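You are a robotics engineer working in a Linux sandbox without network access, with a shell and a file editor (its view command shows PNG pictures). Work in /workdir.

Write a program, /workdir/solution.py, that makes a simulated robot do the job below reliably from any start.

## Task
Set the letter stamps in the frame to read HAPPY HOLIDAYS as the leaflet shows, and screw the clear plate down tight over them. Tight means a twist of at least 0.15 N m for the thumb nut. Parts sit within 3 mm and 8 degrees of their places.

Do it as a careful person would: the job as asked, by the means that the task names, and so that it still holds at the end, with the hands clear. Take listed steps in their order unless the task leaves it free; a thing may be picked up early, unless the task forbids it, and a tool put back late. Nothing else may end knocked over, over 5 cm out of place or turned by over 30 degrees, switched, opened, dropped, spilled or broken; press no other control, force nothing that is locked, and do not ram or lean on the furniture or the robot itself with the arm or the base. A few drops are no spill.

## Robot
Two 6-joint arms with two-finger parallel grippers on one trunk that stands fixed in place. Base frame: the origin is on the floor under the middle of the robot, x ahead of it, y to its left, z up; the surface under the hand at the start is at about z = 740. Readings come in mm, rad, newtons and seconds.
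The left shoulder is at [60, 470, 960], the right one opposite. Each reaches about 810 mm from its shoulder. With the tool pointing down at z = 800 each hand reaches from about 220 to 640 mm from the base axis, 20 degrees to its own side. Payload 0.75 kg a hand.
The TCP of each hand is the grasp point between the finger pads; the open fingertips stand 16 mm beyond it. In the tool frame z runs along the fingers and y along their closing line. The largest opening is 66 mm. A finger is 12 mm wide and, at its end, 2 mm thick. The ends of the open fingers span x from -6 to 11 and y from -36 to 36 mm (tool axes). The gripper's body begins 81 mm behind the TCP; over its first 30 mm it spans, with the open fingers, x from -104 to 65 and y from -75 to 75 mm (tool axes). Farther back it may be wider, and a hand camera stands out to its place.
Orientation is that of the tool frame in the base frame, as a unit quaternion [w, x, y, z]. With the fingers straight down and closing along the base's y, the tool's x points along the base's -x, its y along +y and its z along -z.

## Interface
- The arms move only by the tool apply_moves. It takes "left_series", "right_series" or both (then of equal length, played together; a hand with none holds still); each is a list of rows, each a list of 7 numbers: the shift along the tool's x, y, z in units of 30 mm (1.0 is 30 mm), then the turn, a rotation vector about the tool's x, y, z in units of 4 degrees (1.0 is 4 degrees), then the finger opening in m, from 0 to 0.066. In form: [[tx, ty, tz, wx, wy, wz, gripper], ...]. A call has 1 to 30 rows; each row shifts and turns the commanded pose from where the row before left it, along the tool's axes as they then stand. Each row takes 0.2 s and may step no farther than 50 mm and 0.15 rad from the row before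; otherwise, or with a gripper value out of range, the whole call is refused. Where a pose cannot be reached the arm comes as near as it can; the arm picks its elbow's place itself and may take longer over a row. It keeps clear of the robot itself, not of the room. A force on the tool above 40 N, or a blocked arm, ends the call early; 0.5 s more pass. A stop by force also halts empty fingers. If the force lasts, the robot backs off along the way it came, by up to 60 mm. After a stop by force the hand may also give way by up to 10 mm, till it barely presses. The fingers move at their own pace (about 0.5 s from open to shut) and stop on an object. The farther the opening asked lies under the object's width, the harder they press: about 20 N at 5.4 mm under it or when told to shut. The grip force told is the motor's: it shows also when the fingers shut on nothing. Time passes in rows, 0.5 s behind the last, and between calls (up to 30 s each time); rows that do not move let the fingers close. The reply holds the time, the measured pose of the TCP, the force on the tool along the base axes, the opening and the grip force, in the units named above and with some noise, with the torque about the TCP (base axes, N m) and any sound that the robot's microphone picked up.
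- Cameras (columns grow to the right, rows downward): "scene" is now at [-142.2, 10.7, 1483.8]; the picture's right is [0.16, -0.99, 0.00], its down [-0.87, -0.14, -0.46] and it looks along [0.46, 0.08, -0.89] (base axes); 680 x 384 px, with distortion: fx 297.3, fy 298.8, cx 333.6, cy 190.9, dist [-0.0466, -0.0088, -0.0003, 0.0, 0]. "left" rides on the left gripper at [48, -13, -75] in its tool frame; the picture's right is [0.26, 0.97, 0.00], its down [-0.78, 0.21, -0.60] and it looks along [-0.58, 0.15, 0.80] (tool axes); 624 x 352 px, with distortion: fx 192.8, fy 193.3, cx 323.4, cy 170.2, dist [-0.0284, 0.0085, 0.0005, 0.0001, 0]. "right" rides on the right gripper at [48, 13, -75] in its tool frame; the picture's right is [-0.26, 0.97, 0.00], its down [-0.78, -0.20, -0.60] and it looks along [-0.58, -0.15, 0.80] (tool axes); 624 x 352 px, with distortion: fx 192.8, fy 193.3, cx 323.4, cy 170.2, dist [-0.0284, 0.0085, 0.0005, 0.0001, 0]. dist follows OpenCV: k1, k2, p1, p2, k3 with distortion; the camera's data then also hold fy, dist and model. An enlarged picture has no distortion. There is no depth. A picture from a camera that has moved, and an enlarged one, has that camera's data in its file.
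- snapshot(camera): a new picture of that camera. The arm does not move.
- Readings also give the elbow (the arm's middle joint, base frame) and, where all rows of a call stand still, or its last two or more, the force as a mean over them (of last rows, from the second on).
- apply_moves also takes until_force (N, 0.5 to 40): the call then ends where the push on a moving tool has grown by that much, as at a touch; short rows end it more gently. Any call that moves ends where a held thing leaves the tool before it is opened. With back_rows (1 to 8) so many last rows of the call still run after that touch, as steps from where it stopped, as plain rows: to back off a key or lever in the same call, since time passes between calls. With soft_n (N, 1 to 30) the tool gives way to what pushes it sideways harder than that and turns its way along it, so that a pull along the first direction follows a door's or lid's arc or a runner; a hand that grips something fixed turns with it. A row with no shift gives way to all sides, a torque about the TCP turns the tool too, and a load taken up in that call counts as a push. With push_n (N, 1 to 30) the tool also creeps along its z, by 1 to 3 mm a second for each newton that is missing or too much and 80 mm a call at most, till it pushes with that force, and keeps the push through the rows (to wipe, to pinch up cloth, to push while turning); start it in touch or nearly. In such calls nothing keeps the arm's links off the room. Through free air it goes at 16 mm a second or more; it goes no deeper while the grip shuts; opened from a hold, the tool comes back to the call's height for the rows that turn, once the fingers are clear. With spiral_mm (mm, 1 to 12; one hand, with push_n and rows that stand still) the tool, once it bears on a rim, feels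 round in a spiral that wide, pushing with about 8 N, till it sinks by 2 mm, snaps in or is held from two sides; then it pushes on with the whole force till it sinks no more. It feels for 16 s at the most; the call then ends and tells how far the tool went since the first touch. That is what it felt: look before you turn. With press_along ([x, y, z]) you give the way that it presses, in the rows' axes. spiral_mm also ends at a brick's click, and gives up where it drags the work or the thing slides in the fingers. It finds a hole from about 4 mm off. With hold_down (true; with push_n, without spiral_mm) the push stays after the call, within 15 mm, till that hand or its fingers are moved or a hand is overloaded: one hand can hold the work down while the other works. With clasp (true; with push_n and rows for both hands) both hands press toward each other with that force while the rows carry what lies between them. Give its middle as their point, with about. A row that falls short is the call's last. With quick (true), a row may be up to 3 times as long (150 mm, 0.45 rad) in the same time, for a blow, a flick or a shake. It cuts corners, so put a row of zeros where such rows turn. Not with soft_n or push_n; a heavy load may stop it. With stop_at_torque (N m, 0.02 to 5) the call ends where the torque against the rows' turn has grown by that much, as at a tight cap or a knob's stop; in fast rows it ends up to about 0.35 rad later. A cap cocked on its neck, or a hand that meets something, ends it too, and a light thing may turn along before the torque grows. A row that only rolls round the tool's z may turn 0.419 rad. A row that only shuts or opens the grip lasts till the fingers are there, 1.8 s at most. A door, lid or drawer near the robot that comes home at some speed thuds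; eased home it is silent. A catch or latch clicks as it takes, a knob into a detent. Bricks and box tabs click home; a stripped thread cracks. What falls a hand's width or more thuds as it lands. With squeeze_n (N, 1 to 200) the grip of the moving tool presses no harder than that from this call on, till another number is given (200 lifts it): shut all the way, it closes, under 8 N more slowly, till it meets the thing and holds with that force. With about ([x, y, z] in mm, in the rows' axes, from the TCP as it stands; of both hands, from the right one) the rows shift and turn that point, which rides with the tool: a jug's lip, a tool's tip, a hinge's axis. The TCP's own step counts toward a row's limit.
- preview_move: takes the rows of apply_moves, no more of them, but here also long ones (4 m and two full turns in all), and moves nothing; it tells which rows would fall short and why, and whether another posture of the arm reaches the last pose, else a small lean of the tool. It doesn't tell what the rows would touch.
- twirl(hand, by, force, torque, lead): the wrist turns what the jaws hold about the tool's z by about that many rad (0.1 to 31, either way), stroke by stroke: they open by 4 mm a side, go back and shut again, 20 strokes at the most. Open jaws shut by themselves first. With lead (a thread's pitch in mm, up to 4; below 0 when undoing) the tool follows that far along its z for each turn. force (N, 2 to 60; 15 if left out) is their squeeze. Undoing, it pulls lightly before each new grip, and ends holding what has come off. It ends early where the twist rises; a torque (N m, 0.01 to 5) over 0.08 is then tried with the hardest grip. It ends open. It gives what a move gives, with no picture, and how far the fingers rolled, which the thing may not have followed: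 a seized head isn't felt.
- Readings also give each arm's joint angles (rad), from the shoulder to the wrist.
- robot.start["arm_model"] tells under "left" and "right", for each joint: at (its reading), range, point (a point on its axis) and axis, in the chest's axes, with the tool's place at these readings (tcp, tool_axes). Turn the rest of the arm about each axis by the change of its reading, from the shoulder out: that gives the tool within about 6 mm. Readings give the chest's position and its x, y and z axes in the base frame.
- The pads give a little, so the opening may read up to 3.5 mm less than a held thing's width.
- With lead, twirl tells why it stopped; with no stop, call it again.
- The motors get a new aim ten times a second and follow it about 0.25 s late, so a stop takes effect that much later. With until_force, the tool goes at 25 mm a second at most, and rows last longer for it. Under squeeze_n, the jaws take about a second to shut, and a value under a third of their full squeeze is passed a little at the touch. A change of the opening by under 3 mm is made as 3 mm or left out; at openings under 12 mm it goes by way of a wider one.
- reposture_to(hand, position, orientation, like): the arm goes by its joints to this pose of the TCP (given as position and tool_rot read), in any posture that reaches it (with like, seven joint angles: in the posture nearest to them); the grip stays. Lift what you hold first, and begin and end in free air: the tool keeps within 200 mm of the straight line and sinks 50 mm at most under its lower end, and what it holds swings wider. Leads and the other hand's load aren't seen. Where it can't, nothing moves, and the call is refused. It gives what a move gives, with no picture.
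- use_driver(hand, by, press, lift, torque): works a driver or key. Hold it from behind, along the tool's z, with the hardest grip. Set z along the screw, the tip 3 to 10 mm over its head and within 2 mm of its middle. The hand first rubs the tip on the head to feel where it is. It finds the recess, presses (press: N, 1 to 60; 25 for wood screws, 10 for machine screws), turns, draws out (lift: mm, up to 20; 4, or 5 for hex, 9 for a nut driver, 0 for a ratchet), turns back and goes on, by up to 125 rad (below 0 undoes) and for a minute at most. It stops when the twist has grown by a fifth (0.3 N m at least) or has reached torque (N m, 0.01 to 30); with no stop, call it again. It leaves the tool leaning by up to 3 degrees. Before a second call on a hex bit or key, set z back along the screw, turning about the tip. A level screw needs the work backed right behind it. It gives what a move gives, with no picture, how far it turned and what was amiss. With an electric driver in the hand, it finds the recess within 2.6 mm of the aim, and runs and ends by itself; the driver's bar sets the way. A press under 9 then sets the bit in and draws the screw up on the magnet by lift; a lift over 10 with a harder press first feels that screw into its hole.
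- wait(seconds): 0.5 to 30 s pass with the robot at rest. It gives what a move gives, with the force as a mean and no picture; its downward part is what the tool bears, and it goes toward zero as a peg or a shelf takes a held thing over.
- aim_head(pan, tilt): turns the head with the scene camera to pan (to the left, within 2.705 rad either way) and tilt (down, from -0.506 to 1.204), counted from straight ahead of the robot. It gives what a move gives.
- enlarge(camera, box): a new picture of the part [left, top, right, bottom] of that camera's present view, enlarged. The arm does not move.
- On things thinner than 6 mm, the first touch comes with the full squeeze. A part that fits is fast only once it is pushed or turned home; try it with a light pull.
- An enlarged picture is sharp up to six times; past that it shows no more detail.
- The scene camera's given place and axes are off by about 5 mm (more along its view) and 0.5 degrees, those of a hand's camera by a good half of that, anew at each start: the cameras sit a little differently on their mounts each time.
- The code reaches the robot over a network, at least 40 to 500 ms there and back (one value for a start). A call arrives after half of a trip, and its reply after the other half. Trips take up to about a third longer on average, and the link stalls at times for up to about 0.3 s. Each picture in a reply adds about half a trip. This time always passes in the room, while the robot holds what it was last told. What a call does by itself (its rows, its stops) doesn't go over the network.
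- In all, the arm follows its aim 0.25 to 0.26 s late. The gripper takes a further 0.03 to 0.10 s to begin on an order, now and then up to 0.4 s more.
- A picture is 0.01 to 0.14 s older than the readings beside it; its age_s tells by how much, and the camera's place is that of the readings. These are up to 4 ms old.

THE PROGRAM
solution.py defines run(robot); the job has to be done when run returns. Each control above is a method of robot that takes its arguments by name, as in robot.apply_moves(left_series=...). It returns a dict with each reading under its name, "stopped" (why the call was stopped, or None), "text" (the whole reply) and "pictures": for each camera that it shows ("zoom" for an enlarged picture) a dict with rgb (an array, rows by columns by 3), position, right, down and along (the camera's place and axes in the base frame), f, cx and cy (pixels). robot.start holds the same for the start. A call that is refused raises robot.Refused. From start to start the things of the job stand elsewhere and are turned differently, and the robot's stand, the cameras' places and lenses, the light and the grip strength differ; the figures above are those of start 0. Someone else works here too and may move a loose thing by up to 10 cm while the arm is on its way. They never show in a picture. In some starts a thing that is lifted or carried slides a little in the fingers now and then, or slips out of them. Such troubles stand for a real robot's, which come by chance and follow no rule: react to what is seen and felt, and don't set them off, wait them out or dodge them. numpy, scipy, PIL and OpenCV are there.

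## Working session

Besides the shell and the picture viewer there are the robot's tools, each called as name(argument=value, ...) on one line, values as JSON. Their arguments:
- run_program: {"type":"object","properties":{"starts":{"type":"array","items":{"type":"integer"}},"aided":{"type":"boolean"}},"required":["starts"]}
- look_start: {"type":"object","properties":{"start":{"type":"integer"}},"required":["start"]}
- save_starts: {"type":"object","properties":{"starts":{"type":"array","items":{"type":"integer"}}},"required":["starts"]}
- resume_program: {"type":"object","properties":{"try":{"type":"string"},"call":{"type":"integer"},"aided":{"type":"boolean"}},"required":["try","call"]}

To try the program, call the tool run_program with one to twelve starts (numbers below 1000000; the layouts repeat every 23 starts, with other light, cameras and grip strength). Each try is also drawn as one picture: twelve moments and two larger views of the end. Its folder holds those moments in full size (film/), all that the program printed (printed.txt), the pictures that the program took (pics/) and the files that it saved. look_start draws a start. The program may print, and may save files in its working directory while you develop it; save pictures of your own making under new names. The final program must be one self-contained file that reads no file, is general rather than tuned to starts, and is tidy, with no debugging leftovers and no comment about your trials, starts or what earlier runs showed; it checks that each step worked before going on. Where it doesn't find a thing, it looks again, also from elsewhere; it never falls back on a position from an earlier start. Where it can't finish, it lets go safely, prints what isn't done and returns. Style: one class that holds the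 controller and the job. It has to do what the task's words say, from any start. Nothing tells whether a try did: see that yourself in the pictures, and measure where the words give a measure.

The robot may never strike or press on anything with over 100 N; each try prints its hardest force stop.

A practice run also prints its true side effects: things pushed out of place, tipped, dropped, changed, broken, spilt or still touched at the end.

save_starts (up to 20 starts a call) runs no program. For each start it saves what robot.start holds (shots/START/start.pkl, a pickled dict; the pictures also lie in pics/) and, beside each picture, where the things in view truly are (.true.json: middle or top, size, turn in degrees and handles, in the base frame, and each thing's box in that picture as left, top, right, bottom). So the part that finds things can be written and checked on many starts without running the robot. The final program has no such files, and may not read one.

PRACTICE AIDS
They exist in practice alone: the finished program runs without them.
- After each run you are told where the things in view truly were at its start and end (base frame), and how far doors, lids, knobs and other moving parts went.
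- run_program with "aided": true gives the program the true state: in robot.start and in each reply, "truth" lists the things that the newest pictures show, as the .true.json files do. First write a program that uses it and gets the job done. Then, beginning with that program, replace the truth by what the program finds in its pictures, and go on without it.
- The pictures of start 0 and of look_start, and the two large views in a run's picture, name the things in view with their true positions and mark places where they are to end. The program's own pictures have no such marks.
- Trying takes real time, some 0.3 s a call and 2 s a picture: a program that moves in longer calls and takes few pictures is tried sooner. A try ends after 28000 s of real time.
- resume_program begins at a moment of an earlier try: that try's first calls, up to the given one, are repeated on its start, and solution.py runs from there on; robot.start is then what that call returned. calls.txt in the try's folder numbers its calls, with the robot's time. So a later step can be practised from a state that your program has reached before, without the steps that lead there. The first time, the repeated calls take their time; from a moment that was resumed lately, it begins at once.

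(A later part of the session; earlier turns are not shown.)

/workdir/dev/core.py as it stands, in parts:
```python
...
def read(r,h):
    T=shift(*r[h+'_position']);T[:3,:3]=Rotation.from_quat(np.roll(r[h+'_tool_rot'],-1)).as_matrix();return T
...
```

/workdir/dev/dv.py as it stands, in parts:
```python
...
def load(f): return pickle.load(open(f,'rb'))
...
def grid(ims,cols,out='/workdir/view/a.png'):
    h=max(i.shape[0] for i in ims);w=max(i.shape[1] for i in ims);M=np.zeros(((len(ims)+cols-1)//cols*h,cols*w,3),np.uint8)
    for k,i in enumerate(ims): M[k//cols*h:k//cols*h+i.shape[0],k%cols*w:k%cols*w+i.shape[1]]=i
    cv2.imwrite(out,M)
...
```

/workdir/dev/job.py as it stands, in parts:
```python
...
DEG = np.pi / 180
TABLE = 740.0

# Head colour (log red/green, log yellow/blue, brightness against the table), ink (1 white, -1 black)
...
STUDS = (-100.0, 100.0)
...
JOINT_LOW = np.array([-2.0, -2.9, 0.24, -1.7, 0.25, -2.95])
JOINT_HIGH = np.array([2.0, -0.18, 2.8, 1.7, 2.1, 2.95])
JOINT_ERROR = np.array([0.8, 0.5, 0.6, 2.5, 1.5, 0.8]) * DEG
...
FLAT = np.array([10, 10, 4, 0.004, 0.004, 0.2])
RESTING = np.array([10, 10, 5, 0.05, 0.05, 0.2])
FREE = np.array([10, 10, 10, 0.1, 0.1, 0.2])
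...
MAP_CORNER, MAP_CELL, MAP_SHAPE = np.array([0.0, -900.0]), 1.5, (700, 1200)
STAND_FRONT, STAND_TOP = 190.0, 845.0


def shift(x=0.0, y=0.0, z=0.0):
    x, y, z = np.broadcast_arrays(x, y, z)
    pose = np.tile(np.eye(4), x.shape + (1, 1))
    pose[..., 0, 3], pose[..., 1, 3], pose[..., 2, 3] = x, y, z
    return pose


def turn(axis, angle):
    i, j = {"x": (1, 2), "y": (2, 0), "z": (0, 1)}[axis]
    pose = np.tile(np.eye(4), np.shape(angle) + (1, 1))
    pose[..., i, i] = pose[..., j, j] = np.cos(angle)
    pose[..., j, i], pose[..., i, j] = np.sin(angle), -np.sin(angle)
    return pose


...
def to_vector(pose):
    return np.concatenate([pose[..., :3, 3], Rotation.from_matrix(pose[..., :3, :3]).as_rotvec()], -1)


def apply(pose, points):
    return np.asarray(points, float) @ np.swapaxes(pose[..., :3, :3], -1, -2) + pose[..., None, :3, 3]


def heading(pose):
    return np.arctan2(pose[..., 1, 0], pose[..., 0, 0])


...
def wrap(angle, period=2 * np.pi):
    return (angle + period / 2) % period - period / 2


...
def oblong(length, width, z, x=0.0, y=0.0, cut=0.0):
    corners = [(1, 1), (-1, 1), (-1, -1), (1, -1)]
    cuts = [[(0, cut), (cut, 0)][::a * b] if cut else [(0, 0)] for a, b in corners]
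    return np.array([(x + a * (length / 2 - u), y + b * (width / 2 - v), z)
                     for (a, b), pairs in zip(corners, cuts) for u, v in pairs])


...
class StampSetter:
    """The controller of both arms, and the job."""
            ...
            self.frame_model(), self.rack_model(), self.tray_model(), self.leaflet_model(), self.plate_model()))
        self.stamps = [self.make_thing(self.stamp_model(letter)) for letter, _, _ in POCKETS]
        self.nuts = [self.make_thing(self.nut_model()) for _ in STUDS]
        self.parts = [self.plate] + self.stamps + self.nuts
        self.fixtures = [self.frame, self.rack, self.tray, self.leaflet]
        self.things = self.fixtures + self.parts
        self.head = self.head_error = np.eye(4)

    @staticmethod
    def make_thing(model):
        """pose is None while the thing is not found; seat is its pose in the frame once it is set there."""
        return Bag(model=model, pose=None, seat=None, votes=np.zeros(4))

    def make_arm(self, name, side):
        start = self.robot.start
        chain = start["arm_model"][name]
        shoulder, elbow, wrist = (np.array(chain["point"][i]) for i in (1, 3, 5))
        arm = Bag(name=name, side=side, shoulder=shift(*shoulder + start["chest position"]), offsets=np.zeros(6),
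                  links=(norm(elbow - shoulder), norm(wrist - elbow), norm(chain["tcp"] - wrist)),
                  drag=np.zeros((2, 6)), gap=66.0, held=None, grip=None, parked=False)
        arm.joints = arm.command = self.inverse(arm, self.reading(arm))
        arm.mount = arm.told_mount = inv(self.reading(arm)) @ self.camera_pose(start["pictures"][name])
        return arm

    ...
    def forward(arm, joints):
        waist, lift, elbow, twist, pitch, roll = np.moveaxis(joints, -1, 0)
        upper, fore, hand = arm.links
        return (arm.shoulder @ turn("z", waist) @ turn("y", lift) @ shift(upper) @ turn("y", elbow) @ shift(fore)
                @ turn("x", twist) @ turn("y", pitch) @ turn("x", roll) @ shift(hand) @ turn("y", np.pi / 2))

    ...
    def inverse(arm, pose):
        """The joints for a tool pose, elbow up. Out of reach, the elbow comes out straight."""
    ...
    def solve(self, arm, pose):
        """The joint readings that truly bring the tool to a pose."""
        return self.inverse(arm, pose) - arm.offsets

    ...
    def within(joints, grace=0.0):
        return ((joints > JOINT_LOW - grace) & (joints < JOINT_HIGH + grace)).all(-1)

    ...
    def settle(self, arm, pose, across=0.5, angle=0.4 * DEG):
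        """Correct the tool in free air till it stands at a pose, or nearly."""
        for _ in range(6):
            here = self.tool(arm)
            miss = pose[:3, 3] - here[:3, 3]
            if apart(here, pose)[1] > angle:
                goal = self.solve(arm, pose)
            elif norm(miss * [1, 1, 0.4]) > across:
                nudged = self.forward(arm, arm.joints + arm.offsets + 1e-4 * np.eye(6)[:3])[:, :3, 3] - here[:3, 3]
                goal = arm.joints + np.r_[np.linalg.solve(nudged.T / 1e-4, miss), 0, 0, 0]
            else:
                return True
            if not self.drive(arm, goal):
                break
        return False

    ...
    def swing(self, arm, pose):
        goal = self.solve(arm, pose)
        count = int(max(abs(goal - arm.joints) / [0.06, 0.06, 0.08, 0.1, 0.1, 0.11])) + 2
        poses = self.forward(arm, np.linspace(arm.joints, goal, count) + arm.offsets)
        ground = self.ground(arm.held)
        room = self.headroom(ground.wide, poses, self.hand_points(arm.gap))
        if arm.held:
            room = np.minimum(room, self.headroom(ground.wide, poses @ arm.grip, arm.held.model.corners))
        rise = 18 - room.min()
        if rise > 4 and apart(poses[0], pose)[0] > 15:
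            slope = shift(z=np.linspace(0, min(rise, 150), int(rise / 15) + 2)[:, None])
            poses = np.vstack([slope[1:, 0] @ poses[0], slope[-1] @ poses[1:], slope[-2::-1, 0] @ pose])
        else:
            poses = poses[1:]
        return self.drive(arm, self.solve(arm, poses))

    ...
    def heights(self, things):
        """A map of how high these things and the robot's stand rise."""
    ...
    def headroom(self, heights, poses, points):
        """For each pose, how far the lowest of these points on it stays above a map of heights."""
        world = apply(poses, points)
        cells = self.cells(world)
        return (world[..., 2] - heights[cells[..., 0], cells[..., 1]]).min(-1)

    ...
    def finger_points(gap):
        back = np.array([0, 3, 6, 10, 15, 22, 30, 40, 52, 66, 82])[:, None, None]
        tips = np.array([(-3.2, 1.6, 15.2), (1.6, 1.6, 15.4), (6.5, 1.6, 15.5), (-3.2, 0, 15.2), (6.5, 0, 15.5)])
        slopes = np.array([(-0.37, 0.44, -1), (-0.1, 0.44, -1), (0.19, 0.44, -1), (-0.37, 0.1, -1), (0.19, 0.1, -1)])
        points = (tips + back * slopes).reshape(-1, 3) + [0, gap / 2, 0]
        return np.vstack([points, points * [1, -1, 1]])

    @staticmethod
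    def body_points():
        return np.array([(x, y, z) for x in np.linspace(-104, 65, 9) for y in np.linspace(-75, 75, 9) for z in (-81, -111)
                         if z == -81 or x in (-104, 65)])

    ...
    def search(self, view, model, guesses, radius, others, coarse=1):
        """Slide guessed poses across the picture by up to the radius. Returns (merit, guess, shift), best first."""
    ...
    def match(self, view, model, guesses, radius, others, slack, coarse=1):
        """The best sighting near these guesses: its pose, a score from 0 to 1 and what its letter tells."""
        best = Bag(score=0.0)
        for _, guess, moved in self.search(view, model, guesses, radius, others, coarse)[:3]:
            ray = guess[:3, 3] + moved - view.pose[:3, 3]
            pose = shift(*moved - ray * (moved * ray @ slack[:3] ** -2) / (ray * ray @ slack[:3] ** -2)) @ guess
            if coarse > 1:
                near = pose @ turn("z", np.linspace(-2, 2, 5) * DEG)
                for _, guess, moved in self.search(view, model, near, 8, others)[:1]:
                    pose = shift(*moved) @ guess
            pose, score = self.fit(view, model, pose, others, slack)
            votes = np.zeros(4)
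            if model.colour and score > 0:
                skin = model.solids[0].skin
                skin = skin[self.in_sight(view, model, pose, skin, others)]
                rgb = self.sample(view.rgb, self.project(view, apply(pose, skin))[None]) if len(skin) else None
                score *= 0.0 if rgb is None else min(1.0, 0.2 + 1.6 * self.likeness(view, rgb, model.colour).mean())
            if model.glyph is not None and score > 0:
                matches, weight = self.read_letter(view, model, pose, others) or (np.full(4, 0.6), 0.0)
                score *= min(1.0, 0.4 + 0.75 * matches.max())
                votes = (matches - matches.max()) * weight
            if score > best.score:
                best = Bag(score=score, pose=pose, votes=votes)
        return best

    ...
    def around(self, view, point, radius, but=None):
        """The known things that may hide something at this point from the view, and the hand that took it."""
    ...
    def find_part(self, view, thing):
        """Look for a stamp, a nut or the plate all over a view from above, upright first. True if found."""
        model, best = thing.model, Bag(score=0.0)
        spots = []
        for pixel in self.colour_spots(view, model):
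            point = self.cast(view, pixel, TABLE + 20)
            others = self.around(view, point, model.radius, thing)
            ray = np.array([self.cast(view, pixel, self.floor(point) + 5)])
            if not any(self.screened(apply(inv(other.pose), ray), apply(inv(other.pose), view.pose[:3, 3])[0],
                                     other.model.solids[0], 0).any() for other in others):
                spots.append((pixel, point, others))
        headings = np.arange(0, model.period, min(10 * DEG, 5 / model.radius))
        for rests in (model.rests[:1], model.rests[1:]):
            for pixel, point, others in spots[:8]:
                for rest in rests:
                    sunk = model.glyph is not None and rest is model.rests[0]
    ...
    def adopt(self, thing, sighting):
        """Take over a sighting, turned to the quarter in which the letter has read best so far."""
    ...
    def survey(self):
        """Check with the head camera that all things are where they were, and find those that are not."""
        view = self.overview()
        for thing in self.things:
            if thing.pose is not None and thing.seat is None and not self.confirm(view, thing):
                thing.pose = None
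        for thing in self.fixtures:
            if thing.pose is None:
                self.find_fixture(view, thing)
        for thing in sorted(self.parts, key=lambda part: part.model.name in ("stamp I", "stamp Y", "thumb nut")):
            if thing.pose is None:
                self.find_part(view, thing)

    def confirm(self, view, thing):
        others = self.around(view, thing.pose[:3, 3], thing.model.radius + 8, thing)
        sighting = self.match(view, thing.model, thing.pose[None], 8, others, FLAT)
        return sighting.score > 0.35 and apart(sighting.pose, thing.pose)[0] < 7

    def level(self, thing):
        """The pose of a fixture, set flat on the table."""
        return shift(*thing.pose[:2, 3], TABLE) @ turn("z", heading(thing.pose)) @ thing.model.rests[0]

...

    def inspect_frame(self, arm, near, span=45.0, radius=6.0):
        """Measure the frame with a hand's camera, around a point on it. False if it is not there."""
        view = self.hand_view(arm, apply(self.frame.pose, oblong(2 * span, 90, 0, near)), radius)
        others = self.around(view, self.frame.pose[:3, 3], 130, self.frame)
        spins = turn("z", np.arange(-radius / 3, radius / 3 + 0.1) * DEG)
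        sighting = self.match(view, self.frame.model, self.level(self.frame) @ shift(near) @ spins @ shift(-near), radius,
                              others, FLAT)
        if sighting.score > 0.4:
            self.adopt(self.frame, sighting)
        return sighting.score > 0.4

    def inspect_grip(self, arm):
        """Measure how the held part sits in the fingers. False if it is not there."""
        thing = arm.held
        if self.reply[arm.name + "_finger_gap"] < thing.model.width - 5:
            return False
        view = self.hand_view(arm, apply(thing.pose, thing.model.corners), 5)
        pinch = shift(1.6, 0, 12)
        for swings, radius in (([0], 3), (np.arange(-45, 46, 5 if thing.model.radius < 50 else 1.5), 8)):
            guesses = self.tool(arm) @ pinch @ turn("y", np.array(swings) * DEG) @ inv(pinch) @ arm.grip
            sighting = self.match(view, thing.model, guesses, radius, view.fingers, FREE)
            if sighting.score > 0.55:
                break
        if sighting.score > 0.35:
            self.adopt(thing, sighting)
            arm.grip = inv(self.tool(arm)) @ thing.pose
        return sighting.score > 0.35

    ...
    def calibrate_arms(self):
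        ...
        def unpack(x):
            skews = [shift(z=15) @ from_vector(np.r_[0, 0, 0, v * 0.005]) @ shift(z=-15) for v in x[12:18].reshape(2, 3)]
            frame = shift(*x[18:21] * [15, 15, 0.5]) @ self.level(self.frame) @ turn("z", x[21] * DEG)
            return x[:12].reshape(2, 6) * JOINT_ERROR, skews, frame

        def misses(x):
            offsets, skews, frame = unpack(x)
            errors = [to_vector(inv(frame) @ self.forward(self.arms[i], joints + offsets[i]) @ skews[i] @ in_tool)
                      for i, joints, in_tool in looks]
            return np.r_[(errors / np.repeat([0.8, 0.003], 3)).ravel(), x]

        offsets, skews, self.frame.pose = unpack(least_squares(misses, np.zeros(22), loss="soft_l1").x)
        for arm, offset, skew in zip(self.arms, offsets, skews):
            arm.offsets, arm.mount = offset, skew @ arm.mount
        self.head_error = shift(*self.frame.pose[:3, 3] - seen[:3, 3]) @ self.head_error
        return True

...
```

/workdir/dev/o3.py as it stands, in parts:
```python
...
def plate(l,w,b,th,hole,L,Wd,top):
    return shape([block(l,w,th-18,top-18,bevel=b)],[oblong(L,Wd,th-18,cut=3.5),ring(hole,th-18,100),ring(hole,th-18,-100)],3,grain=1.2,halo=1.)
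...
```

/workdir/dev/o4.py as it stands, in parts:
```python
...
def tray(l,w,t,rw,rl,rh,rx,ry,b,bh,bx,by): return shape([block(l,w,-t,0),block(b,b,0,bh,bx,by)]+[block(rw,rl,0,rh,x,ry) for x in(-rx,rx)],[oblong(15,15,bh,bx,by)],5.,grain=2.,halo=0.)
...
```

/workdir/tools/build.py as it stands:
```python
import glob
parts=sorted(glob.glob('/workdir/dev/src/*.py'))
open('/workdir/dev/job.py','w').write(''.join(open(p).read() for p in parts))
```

```bash
cd /workdir && cat > tools/sub.py <<'E'
import glob
def sub(old,new,count=1):
    hits=[p for p in sorted(glob.glob('/workdir/dev/src/*.py')) if old in open(p).read()]
    assert len(hits)==1,(len(hits),old[:80])
    s=open(hits[0]).read();assert count==0 or s.count(old)==count,(s.count(old),old[:80])
    open(hits[0],'w').write(s.replace(old,new))
def method(name,new):
    """replace a whole method (with decorator) by new text"""
    import re
    for p in sorted(glob.glob('/workdir/dev/src/*.py')):
        s=open(p).read();m=re.search(r'(    @staticmethod\n)?    def '+name+r'\(.*?\n(?=\n    (def |@|# -)|\n*\Z|\n\ndef )',s,re.S)
        if m:
            new=new.strip('\n');s=s[:m.start()]+(new+'\n' if new else '')+s[m.end()+(0 if new else 1):];open(p,'w').write(s);return
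    raise KeyError(name)
def build(): open('/workdir/dev/job.py','w').write(''.join(open(p).read() for p in sorted(glob.glob('/workdir/dev/src/*.py'))))
E
cat > /tmp/e.py <<'E'
import sys;sys.path.insert(0,'/workdir/tools')
from sub import *
sub('''            ray = guess[:3, 3] + moved - view.pose[:3, 3]
            pose = shift(*moved - ray * (moved * ray @ slack[:3] ** -2) / (ray * ray @ slack[:3] ** -2)) @ guess
            if coarse > 1:
                near = pose @ turn("z", np.linspace(-2, 2, 5) * DEG)
                for _, guess, moved in self.search(view, model, near, 8, others)[:1]:
                    pose = shift(*moved) @ guess
''','''            if coarse > 1:
                near = shift(*moved) @ guess @ turn("z", np.linspace(-2, 2, 5) * DEG)
                _, guess, moved = (self.search(view, model, near, 8, others) or [(0, guess, moved)])[0]
            ray = guess[:3, 3] + moved - view.pose[:3, 3]
            pose = shift(*moved - ray * (moved * ray @ slack[:3] ** -2) / (ray * ray @ slack[:3] ** -2)) @ guess
''')
method('tool','''
    def tool(self, arm, joints=None):
        """Where the tool truly is, at the present joint readings or at others."""
        return self.forward(arm, (arm.joints if joints is None else joints) + arm.offsets) @ arm.tip
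''')
sub("return self.inverse(arm, pose) - arm.offsets","return self.inverse(arm, pose @ inv(arm.tip)) - arm.offsets")
sub("drag=np.zeros((2, 6)), gap=66.0,","tip=np.eye(4), drag=np.zeros((2, 6)), gap=66.0,")
sub("nudged = self.forward(arm, arm.joints + arm.offsets + 1e-4 * np.eye(6)[:3])[:, :3, 3]","nudged = self.tool(arm, arm.joints + 1e-4 * np.eye(6)[:3])[:, :3, 3]")
sub("poses = self.forward(arm, np.linspace(arm.joints, goal, count) + arm.offsets)","poses = self.tool(arm, np.linspace(arm.joints, goal, count))")
sub('''            frame = shift(*x[18:21] * [15, 15, 0.5]) @ self.level(self.frame) @ turn("z", x[21] * DEG)
            return x[:12].reshape(2, 6) * JOINT_ERROR, skews, frame
''','''            frame = shift(*x[24:27] * [12, 12, 0.3]) @ self.level(self.frame) @ turn("z", x[27] * DEG)
            return x[:12].reshape(2, 6) * JOINT_ERROR, shift(*x[18:24].reshape(2, 3).T * 2.5), skews, frame
''')
sub('''            offsets, skews, frame = unpack(x)
            errors = [to_vector(inv(frame) @ self.forward(self.arms[i], joints + offsets[i]) @ skews[i] @ in_tool)
''','''            offsets, tips, skews, frame = unpack(x)
            errors = [to_vector(inv(frame) @ self.forward(self.arms[i], joints + offsets[i]) @ tips[i] @ skews[i] @ in_tool)
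''')
sub('''        offsets, skews, self.frame.pose = unpack(least_squares(misses, np.zeros(22), loss="soft_l1").x)
        for arm, offset, skew in zip(self.arms, offsets, skews):
            arm.offsets, arm.mount = offset, skew @ arm.mount
''','''        offsets, tips, skews, self.frame.pose = unpack(least_squares(misses, np.zeros(28), loss="soft_l1").x)
        for arm, offset, tip, skew in zip(self.arms, offsets, tips, skews):
            arm.offsets, arm.tip, arm.mount = offset, tip, skew @ arm.mount
''')
sub('''            others = self.around(view, point, model.radius, thing)
            ray =''','''            if point[0] < STAND_FRONT or abs(point[1]) > TABLE_SIDE:
                continue
            others = self.around(view, point, model.radius, thing)
            ray =''')
sub("TABLE = 740.0\n","TABLE, TABLE_SIDE = 740.0, 690.0\n")
sub('''            if thing.pose is not None and thing.seat is None and not self.confirm(view, thing):
                thing.pose = None
''','''            resting = thing.pose is not None and thing.seat is None and not self.holder(thing)
            if resting and not self.confirm(view, thing):
                thing.pose = None
''')
method('body_points','''
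    @staticmethod
    def body_points():
        return np.array([(x, y, z) for x in np.linspace(-104, 65, 9) for y in np.linspace(-75, 75, 9)
                         for z in (-81, -111, -150) if z == -81 or x in (-104, 65)])
''')
method('inspect','''
    def inspect(self, view, thing, radius):
        """Measure a resting part in a hand's view. False if it is not near where it was thought to be."""
        model, middle = thing.model, shift(*thing.pose[:3, 3])
        others = self.around(view, middle[:3, 3], model.radius + radius, thing)
        spins = turn("z", np.arange(-4, 5) * min(5 * DEG, 3 / model.radius))
        sighting = self.match(view, model, middle @ spins @ inv(middle) @ thing.pose, radius, others, RESTING)
        if sighting.score < 0.55 and model.radius < 50:
            ways = turn("z", np.arange(8) * np.pi / 4)
            tilts = np.vstack([np.eye(4)[None], ways @ turn("x", 15 * DEG) @ inv(ways)])
            spins = turn("z", np.arange(0, model.period, 10 * DEG))
            guesses = (middle @ tilts[:, None] @ spins @ inv(middle) @ thing.pose).reshape(-1, 4, 4)
            sighting = max(sighting, self.match(view, model, guesses, radius, others, FREE), key=lambda s: s.score)
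        if sighting.score > 0.4:
            self.adopt(thing, sighting)
        return sighting.score > 0.4
''')
method('inspect_frame','''
    def inspect_frame(self, view, near, radius):
        """Measure the frame in a hand's view of a point along it. False if it is not there."""
        others = [other for other in self.around(view, self.frame.pose[:3, 3], 130, self.frame)]
        spins = turn("z", np.linspace(-1, 1, 2 * int(radius / 4) + 1) * radius / 2 * DEG)
        guesses = self.level(self.frame) @ shift(near) @ spins @ shift(-near)
        sighting = self.match(view, self.frame.model, guesses, radius, others, FLAT)
        if sighting.score > 0.4:
            self.adopt(self.frame, sighting)
        return sighting.score > 0.4
''')
method('inspect_grip','''
    def inspect_grip(self, view, arm):
        """Measure in a hand's view how the held part sits in its fingers. False if it is not to be seen."""
        thing, pads = arm.held, shift(1.6, 0, 12)
        for swings, radius in (([0], 3), (np.arange(-45, 46, 5 if thing.model.radius < 50 else 1.5), 8)):
            guesses = self.tool(arm) @ pads @ turn("y", np.array(swings) * DEG) @ inv(pads) @ arm.grip
            sighting = self.match(view, thing.model, guesses, radius, view.fingers, FREE)
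            if sighting.score > 0.55:
                break
        if sighting.score > 0.35:
            self.adopt(thing, sighting)
            arm.grip = inv(self.tool(arm)) @ thing.pose
        return sighting.score > 0.35
''')
sub("others = [other for other in self.around(view, self.frame.pose[:3, 3], 130, self.frame)]","others = self.around(view, self.frame.pose[:3, 3], 130, self.frame)")
sub("STAND_FRONT, STAND_TOP = 190.0, 845.0\n",'''STAND_FRONT, STAND_TOP = 190.0, 845.0

# Where the frame is worked on, in reach of both hands from straight above, and where parts are set down on their way.
WORK_PLACE = np.array([340.0, 45.0])
STOP_PLACES = np.array([(250, 0), (250, -90), (250, 90), (440, 0), (340, 260), (340, -220)])
HOVER = 35.0
REGRASP_COST = 5.0
''')
E
python3 /tmp/e.py
cat > dev/src/50_plan.py <<'E'

    # ---------------------------------------------------------------- planning

    @staticmethod
    def pinch(lean, depth):
        """The tool on a point, leaning about its closing line, with the fingertips so far beyond the point."""
        return turn("y", np.pi - lean) @ shift(-1.6, 0, depth - 15)

    def grasps(self, model):
        """The tool poses on a part that take it by its sides, and what each costs."""
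        leans, depths = np.reshape(np.meshgrid(np.arange(-180, 180, 10) * DEG, [3.5, 0.5, -2.5]), (2, -1))
        poses = (model.sides[:, None] @ self.pinch(leans, depths)).reshape(-1, 4, 4)
        return poses, np.tile((3.5 - depths) ** 2 / 9, len(model.sides))

    def strain(self, arm, poses, ground, gap, steepest=56 * DEG):
        """What it costs to have the open hand at each pose: infinite out of reach, or where it would touch something."""
        lean = np.arccos(np.clip(-poses[..., 2, 2], -1, 1))
        usable = lean < steepest
        usable[usable] = self.within(self.solve(arm, poses[usable]))
        poses = poses[usable]
        joints = self.solve(arm, poses)
        margins = np.minimum(joints - JOINT_LOW, JOINT_HIGH - joints) / [0.3, 0.1, 0.4, 0.4, 0.3, 0.2]
        fingers = self.headroom(ground.tight, poses, self.finger_points(gap))
        beside = self.headroom(ground.wide, poses, self.finger_points(gap))
        body = self.headroom(ground.wide, poses, self.body_points())
        cost = ((lean[usable] / 0.6) ** 2 + 3 * (np.maximum(1 - margins, 0) ** 2).sum(-1) + np.maximum(3 - fingers, 0)
                + np.clip(-beside / 6, 0, 1) + np.maximum(15 - body, 0) / 4)
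        costs = np.full(usable.shape, np.inf)
        costs[usable] = np.where((fingers > -0.5) & (body > 0), cost, np.inf)
        return costs

    @staticmethod
    def distances(taken):
        """For each cell of the map, how far off the nearest taken cell is."""
        return cv2.distanceTransform(np.uint8(~taken), cv2.DIST_L2, 5) * MAP_CELL

    def stops(self, thing, rests, keep_clear=()):
        """Poses for a part on free patches of the table, away from the points to keep clear."""
        taken = self.ground(thing).heights > TABLE
        taken[tuple(self.cells(np.reshape(keep_clear, (-1, 3))).T)] = True
        spots = np.reshape(np.meshgrid(np.arange(240, 560, 10), np.arange(-480, 490, 10)), (2, -1)).T
        spots = spots[self.distances(taken)[tuple(self.cells(spots).T)] > thing.model.radius + 15]
        if len(spots) == 0:
            return np.zeros((0, 4, 4))
        spots = np.unique(spots[norm(spots[:, None] - STOP_PLACES, axis=2).argmin(0)], axis=0)
        poses = []
        for rest in rests:
            headings = np.arange(0, thing.model.period if abs(rest[2, 2]) > 0.5 else 2 * np.pi, 15 * DEG)
            poses += list((shift(*spots.T, TABLE)[:, None] @ turn("z", headings) @ rest).reshape(-1, 4, 4))
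        return np.array(poses)

    def holder(self, thing):
        return next((arm for arm in self.arms if arm.held is thing), None)

    def plan(self, thing, goals, steepest=56 * DEG):
        """The next step on the cheapest way of a part to one of its goals, by way of the table where need be.

        For a resting part that is an arm and a grasp, for a held part a pose to put it at. None if there is no way.
        """
        model, ground, holder = thing.model, self.ground(thing), self.holder(thing)
        gap, (grasps, prices) = model.width + 10, self.grasps(model)
        best = Bag(cost=np.inf)
        for rests, enough in (([], REGRASP_COST + 1), (model.rests[:1], np.inf), (model.rests, np.inf)):
            poses = np.vstack([goals, self.stops(thing, rests).reshape(-1, 4, 4)])
            limits = np.where(np.arange(len(poses)) < len(goals), steepest, 56 * DEG)
            costs = np.array([self.strain(arm, poses[:, None] @ grasps, ground, gap, limits[:, None]) for arm in self.arms])
            values = np.where(np.arange(len(poses)) < len(goals), 0, np.inf)
            for _ in range(4):
                onward = (costs + values[:, None]).min(1) + prices
                values = np.minimum(values, (costs + onward[:, None]).min((0, 2)) + REGRASP_COST)
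            if holder:
                totals = self.strain(holder, poses @ inv(holder.grip), ground, gap, limits) + values
                best = Bag(cost=totals.min(), arm=holder, pose=poses[totals.argmin()], final=totals.argmin() < len(goals))
            else:
                totals = np.array([self.strain(arm, thing.pose @ grasps, ground, gap) for arm in self.arms]) + onward
                arm, grasp = np.unravel_index(totals.argmin(), totals.shape)
                best = Bag(cost=totals.min(), arm=self.arms[arm], grasp=grasps[grasp])
            if best.cost < enough:
                break
        return best if best.cost < np.inf else None

    @staticmethod
    def off_work_place(poses):
        """How far each pose of the frame is from those that it is best worked on in."""
        across = abs(wrap(heading(poses) - np.pi / 2, np.pi))
        return norm(np.maximum(abs(poses[..., :2, 3] - WORK_PLACE) - [8, 12], 0), axis=-1) + 150 * np.maximum(across - 0.1, 0)

    @staticmethod
    def trails():
        """How the frame follows a post that is drawn along: each post, and its poses after each step in each direction."""
        posts, bearings = np.reshape(np.meshgrid(STUDS, np.arange(24) * np.pi / 12), (2, -1))
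        step, axle = 15.0, 70.0
        half_turn = turn("z", step / 2 * np.sign(posts) * np.sin(bearings) / (abs(posts) + axle))
        trails = [half_turn @ shift(step * np.cos(bearings), step * np.sin(bearings) * axle / (abs(posts) + axle)) @ half_turn]
        for _ in range(13):
            trails.append(trails[-1] @ trails[0])
        return posts, np.stack(trails, 1)

    def plan_haul(self):
        """A way for the frame to its work place, as stages of a post to draw and the poses that the frame passes."""
        posts, trails = self.trails()
        rim = np.vstack([np.linspace(a, b, 12) for a, b in zip(oblong(230, 90, 0), np.roll(oblong(230, 90, 0), 1, 0))])
        loose = [part for part in self.parts if part.seat is None]
        maps = [self.distances(self.heights(things) > TABLE) for things in (self.fixtures[1:], loose)]
        least = min(15.0, maps[0][tuple(self.cells(apply(self.frame.pose, rim)).T)].min() - 2)
        shoulders = np.array([arm.shoulder[:2, 3] for arm in self.arms])[:, None, None, None]
        beam, finished = [Bag(pose=self.level(self.frame), cost=0.0, stages=[])], []
        for _ in range(5):
            starts = np.array([way.pose for way in beam])
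            poses = np.concatenate([np.broadcast_to(starts[:, None, None], (len(beam), len(posts), 1, 4, 4)),
                                    starts[:, None, None] @ trails], 2)
            cells = self.cells(apply(poses, rim))
            fixed, parts = (distance[cells[..., 0], cells[..., 1]].min(-1) for distance in maps)
            reach = norm((poses @ shift(posts[:, None]))[..., :2, 3] - shoulders, axis=-1)
            usable = np.logical_and.accumulate((fixed > least) & (reach < 625), -1).any(0)
            usable[..., 1:] &= abs(heading(trails)) < 50 * DEG
            tolls = 15 + np.maximum(25 - fixed, 0) + 2 * np.maximum(15 - parts, 0)
            costs = np.array([way.cost for way in beam])[:, None, None] + 100 + np.cumsum(tolls, -1)
            off = self.off_work_place(poses)
            merits = np.where(usable, costs + 6 * off, np.inf)
            merits[..., 0] = np.inf
            order = np.argsort(merits, None)[:np.isfinite(merits).sum()]
            places = np.c_[poses[..., :2, 3].reshape(-1, 2) / 20, heading(poses).ravel() / 0.15].round()
            order = order[np.sort(np.unique(places[order], axis=0, return_index=True)[1])][:70]
            beam = [Bag(pose=poses[i, j, k], cost=costs[i, j, k], off=off[i, j, k],
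                        stages=beam[i].stages + [(posts[j], poses[i, j, :k + 1])])
                    for i, j, k in zip(*np.unravel_index(order, merits.shape))]
            finished += beam
            if not beam:
                break
        return min(finished, key=lambda way: way.cost + 25 * way.off).stages if finished else []
E
python3 tools/build.py
cat > dev/p1.py <<'E'
from dv import *
def offline(s):
    class R: start=load(f'/workdir/shots/{s}/start.pkl')
    S=StampSetter(R)
    for t,p in zip(S.things,load(f'/workdir/dev/lay{s}.pkl')): t.pose=p
    if S.tray.pose is None: S.tray.pose=shift(-33,0,0)@shift(*S.plate.pose[:2,3],748)@turn('z',-np.pi/2+wrap(heading(S.plate.pose)+np.pi/2,np.pi))
    return S
def top(S):
    h=S.heights(S.things);im=np.clip(255-(h-740)*4,60,255).astype(np.uint8);return cv2.cvtColor(im,8)
if __name__=='__main__':
    ims=[]
    for s in range(12):
        S=offline(s);t=time.time();st=S.plan_haul();im=top(S)
        print(s,'%.1fs'%(time.time()-t),[(p,len(q)-1) for p,q in st],st[-1][1][-1][:2,3],'%.0f'%(heading(st[-1][1][-1])/DEG),S.off_work_place(st[-1][1][-1]))
        for k,(p,q) in enumerate(st):
            col=[(255,0,0),(0,160,0),(0,0,255),(255,0,255),(0,200,200)][k]
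            cv2.polylines(im,[np.int32(S.cells(apply(q[-1],oblong(230,90,0)))[:,::-1])],True,col,1)
            cv2.polylines(im,[np.int32(S.cells((q@shift(p))[:,:3,3])[:,::-1])],False,col,2)
        ims.append(im[110:520,340:1020][::-1,::-1].copy())
    grid(ims,3)
E
cd dev && python3 p1.py
```

```text
0 1.0s [(np.float64(100.0), 11), (np.float64(-100.0), 10)] [346.36  37.04] 87 0.0
1 0.8s [(np.float64(100.0), 9), (np.float64(-100.0), 9), (np.float64(-100.0), 2)] [347.62  52.94] 88 0.0
2 0.9s [(np.float64(100.0), 11), (np.float64(-100.0), 6), (np.float64(-100.0), 7)] [344.59  32.6 ] -94 0.4045638547433228
3 0.8s [(np.float64(-100.0), 8), (np.float64(100.0), 7), (np.float64(100.0), 5)] [344.98  34.7 ] 87 0.0
4 0.7s [(np.float64(100.0), 8), (np.float64(-100.0), 6), (np.float64(-100.0), 7), (np.float64(100.0), 3)] [384.09  34.42] -96 36.90979522991265
5 0.8s [(np.float64(-100.0), 9), (np.float64(100.0), 10), (np.float64(100.0), 3)] [332.57  46.43] 85 0.0
6 0.9s [(np.float64(100.0), 8), (np.float64(-100.0), 11), (np.float64(100.0), 6)] [333.16  55.1 ] 85 0.0
7 0.7s [(np.float64(-100.0), 9), (np.float64(-100.0), 3), (np.float64(100.0), 11), (np.float64(100.0), 7)] [335.23  53.9 ] -96 0.0
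8 0.8s [(np.float64(-100.0), 13), (np.float64(100.0), 10), (np.float64(-100.0), 8)] [340.03  38.09] 91 0.0
9 0.7s [(np.float64(100.0), 6), (np.float64(-100.0), 12)] [348.13  37.63] -95 0.12650144523428253
10 0.7s [(np.float64(100.0), 10), (np.float64(-100.0), 10), (np.float64(-100.0), 4), (np.float64(100.0), 3)] [344.62  36.32] -91 0.0
11 0.8s [(np.float64(-100.0), 13), (np.float64(100.0), 10)] [345.51  34.2 ] -83 2.923591117702963
```

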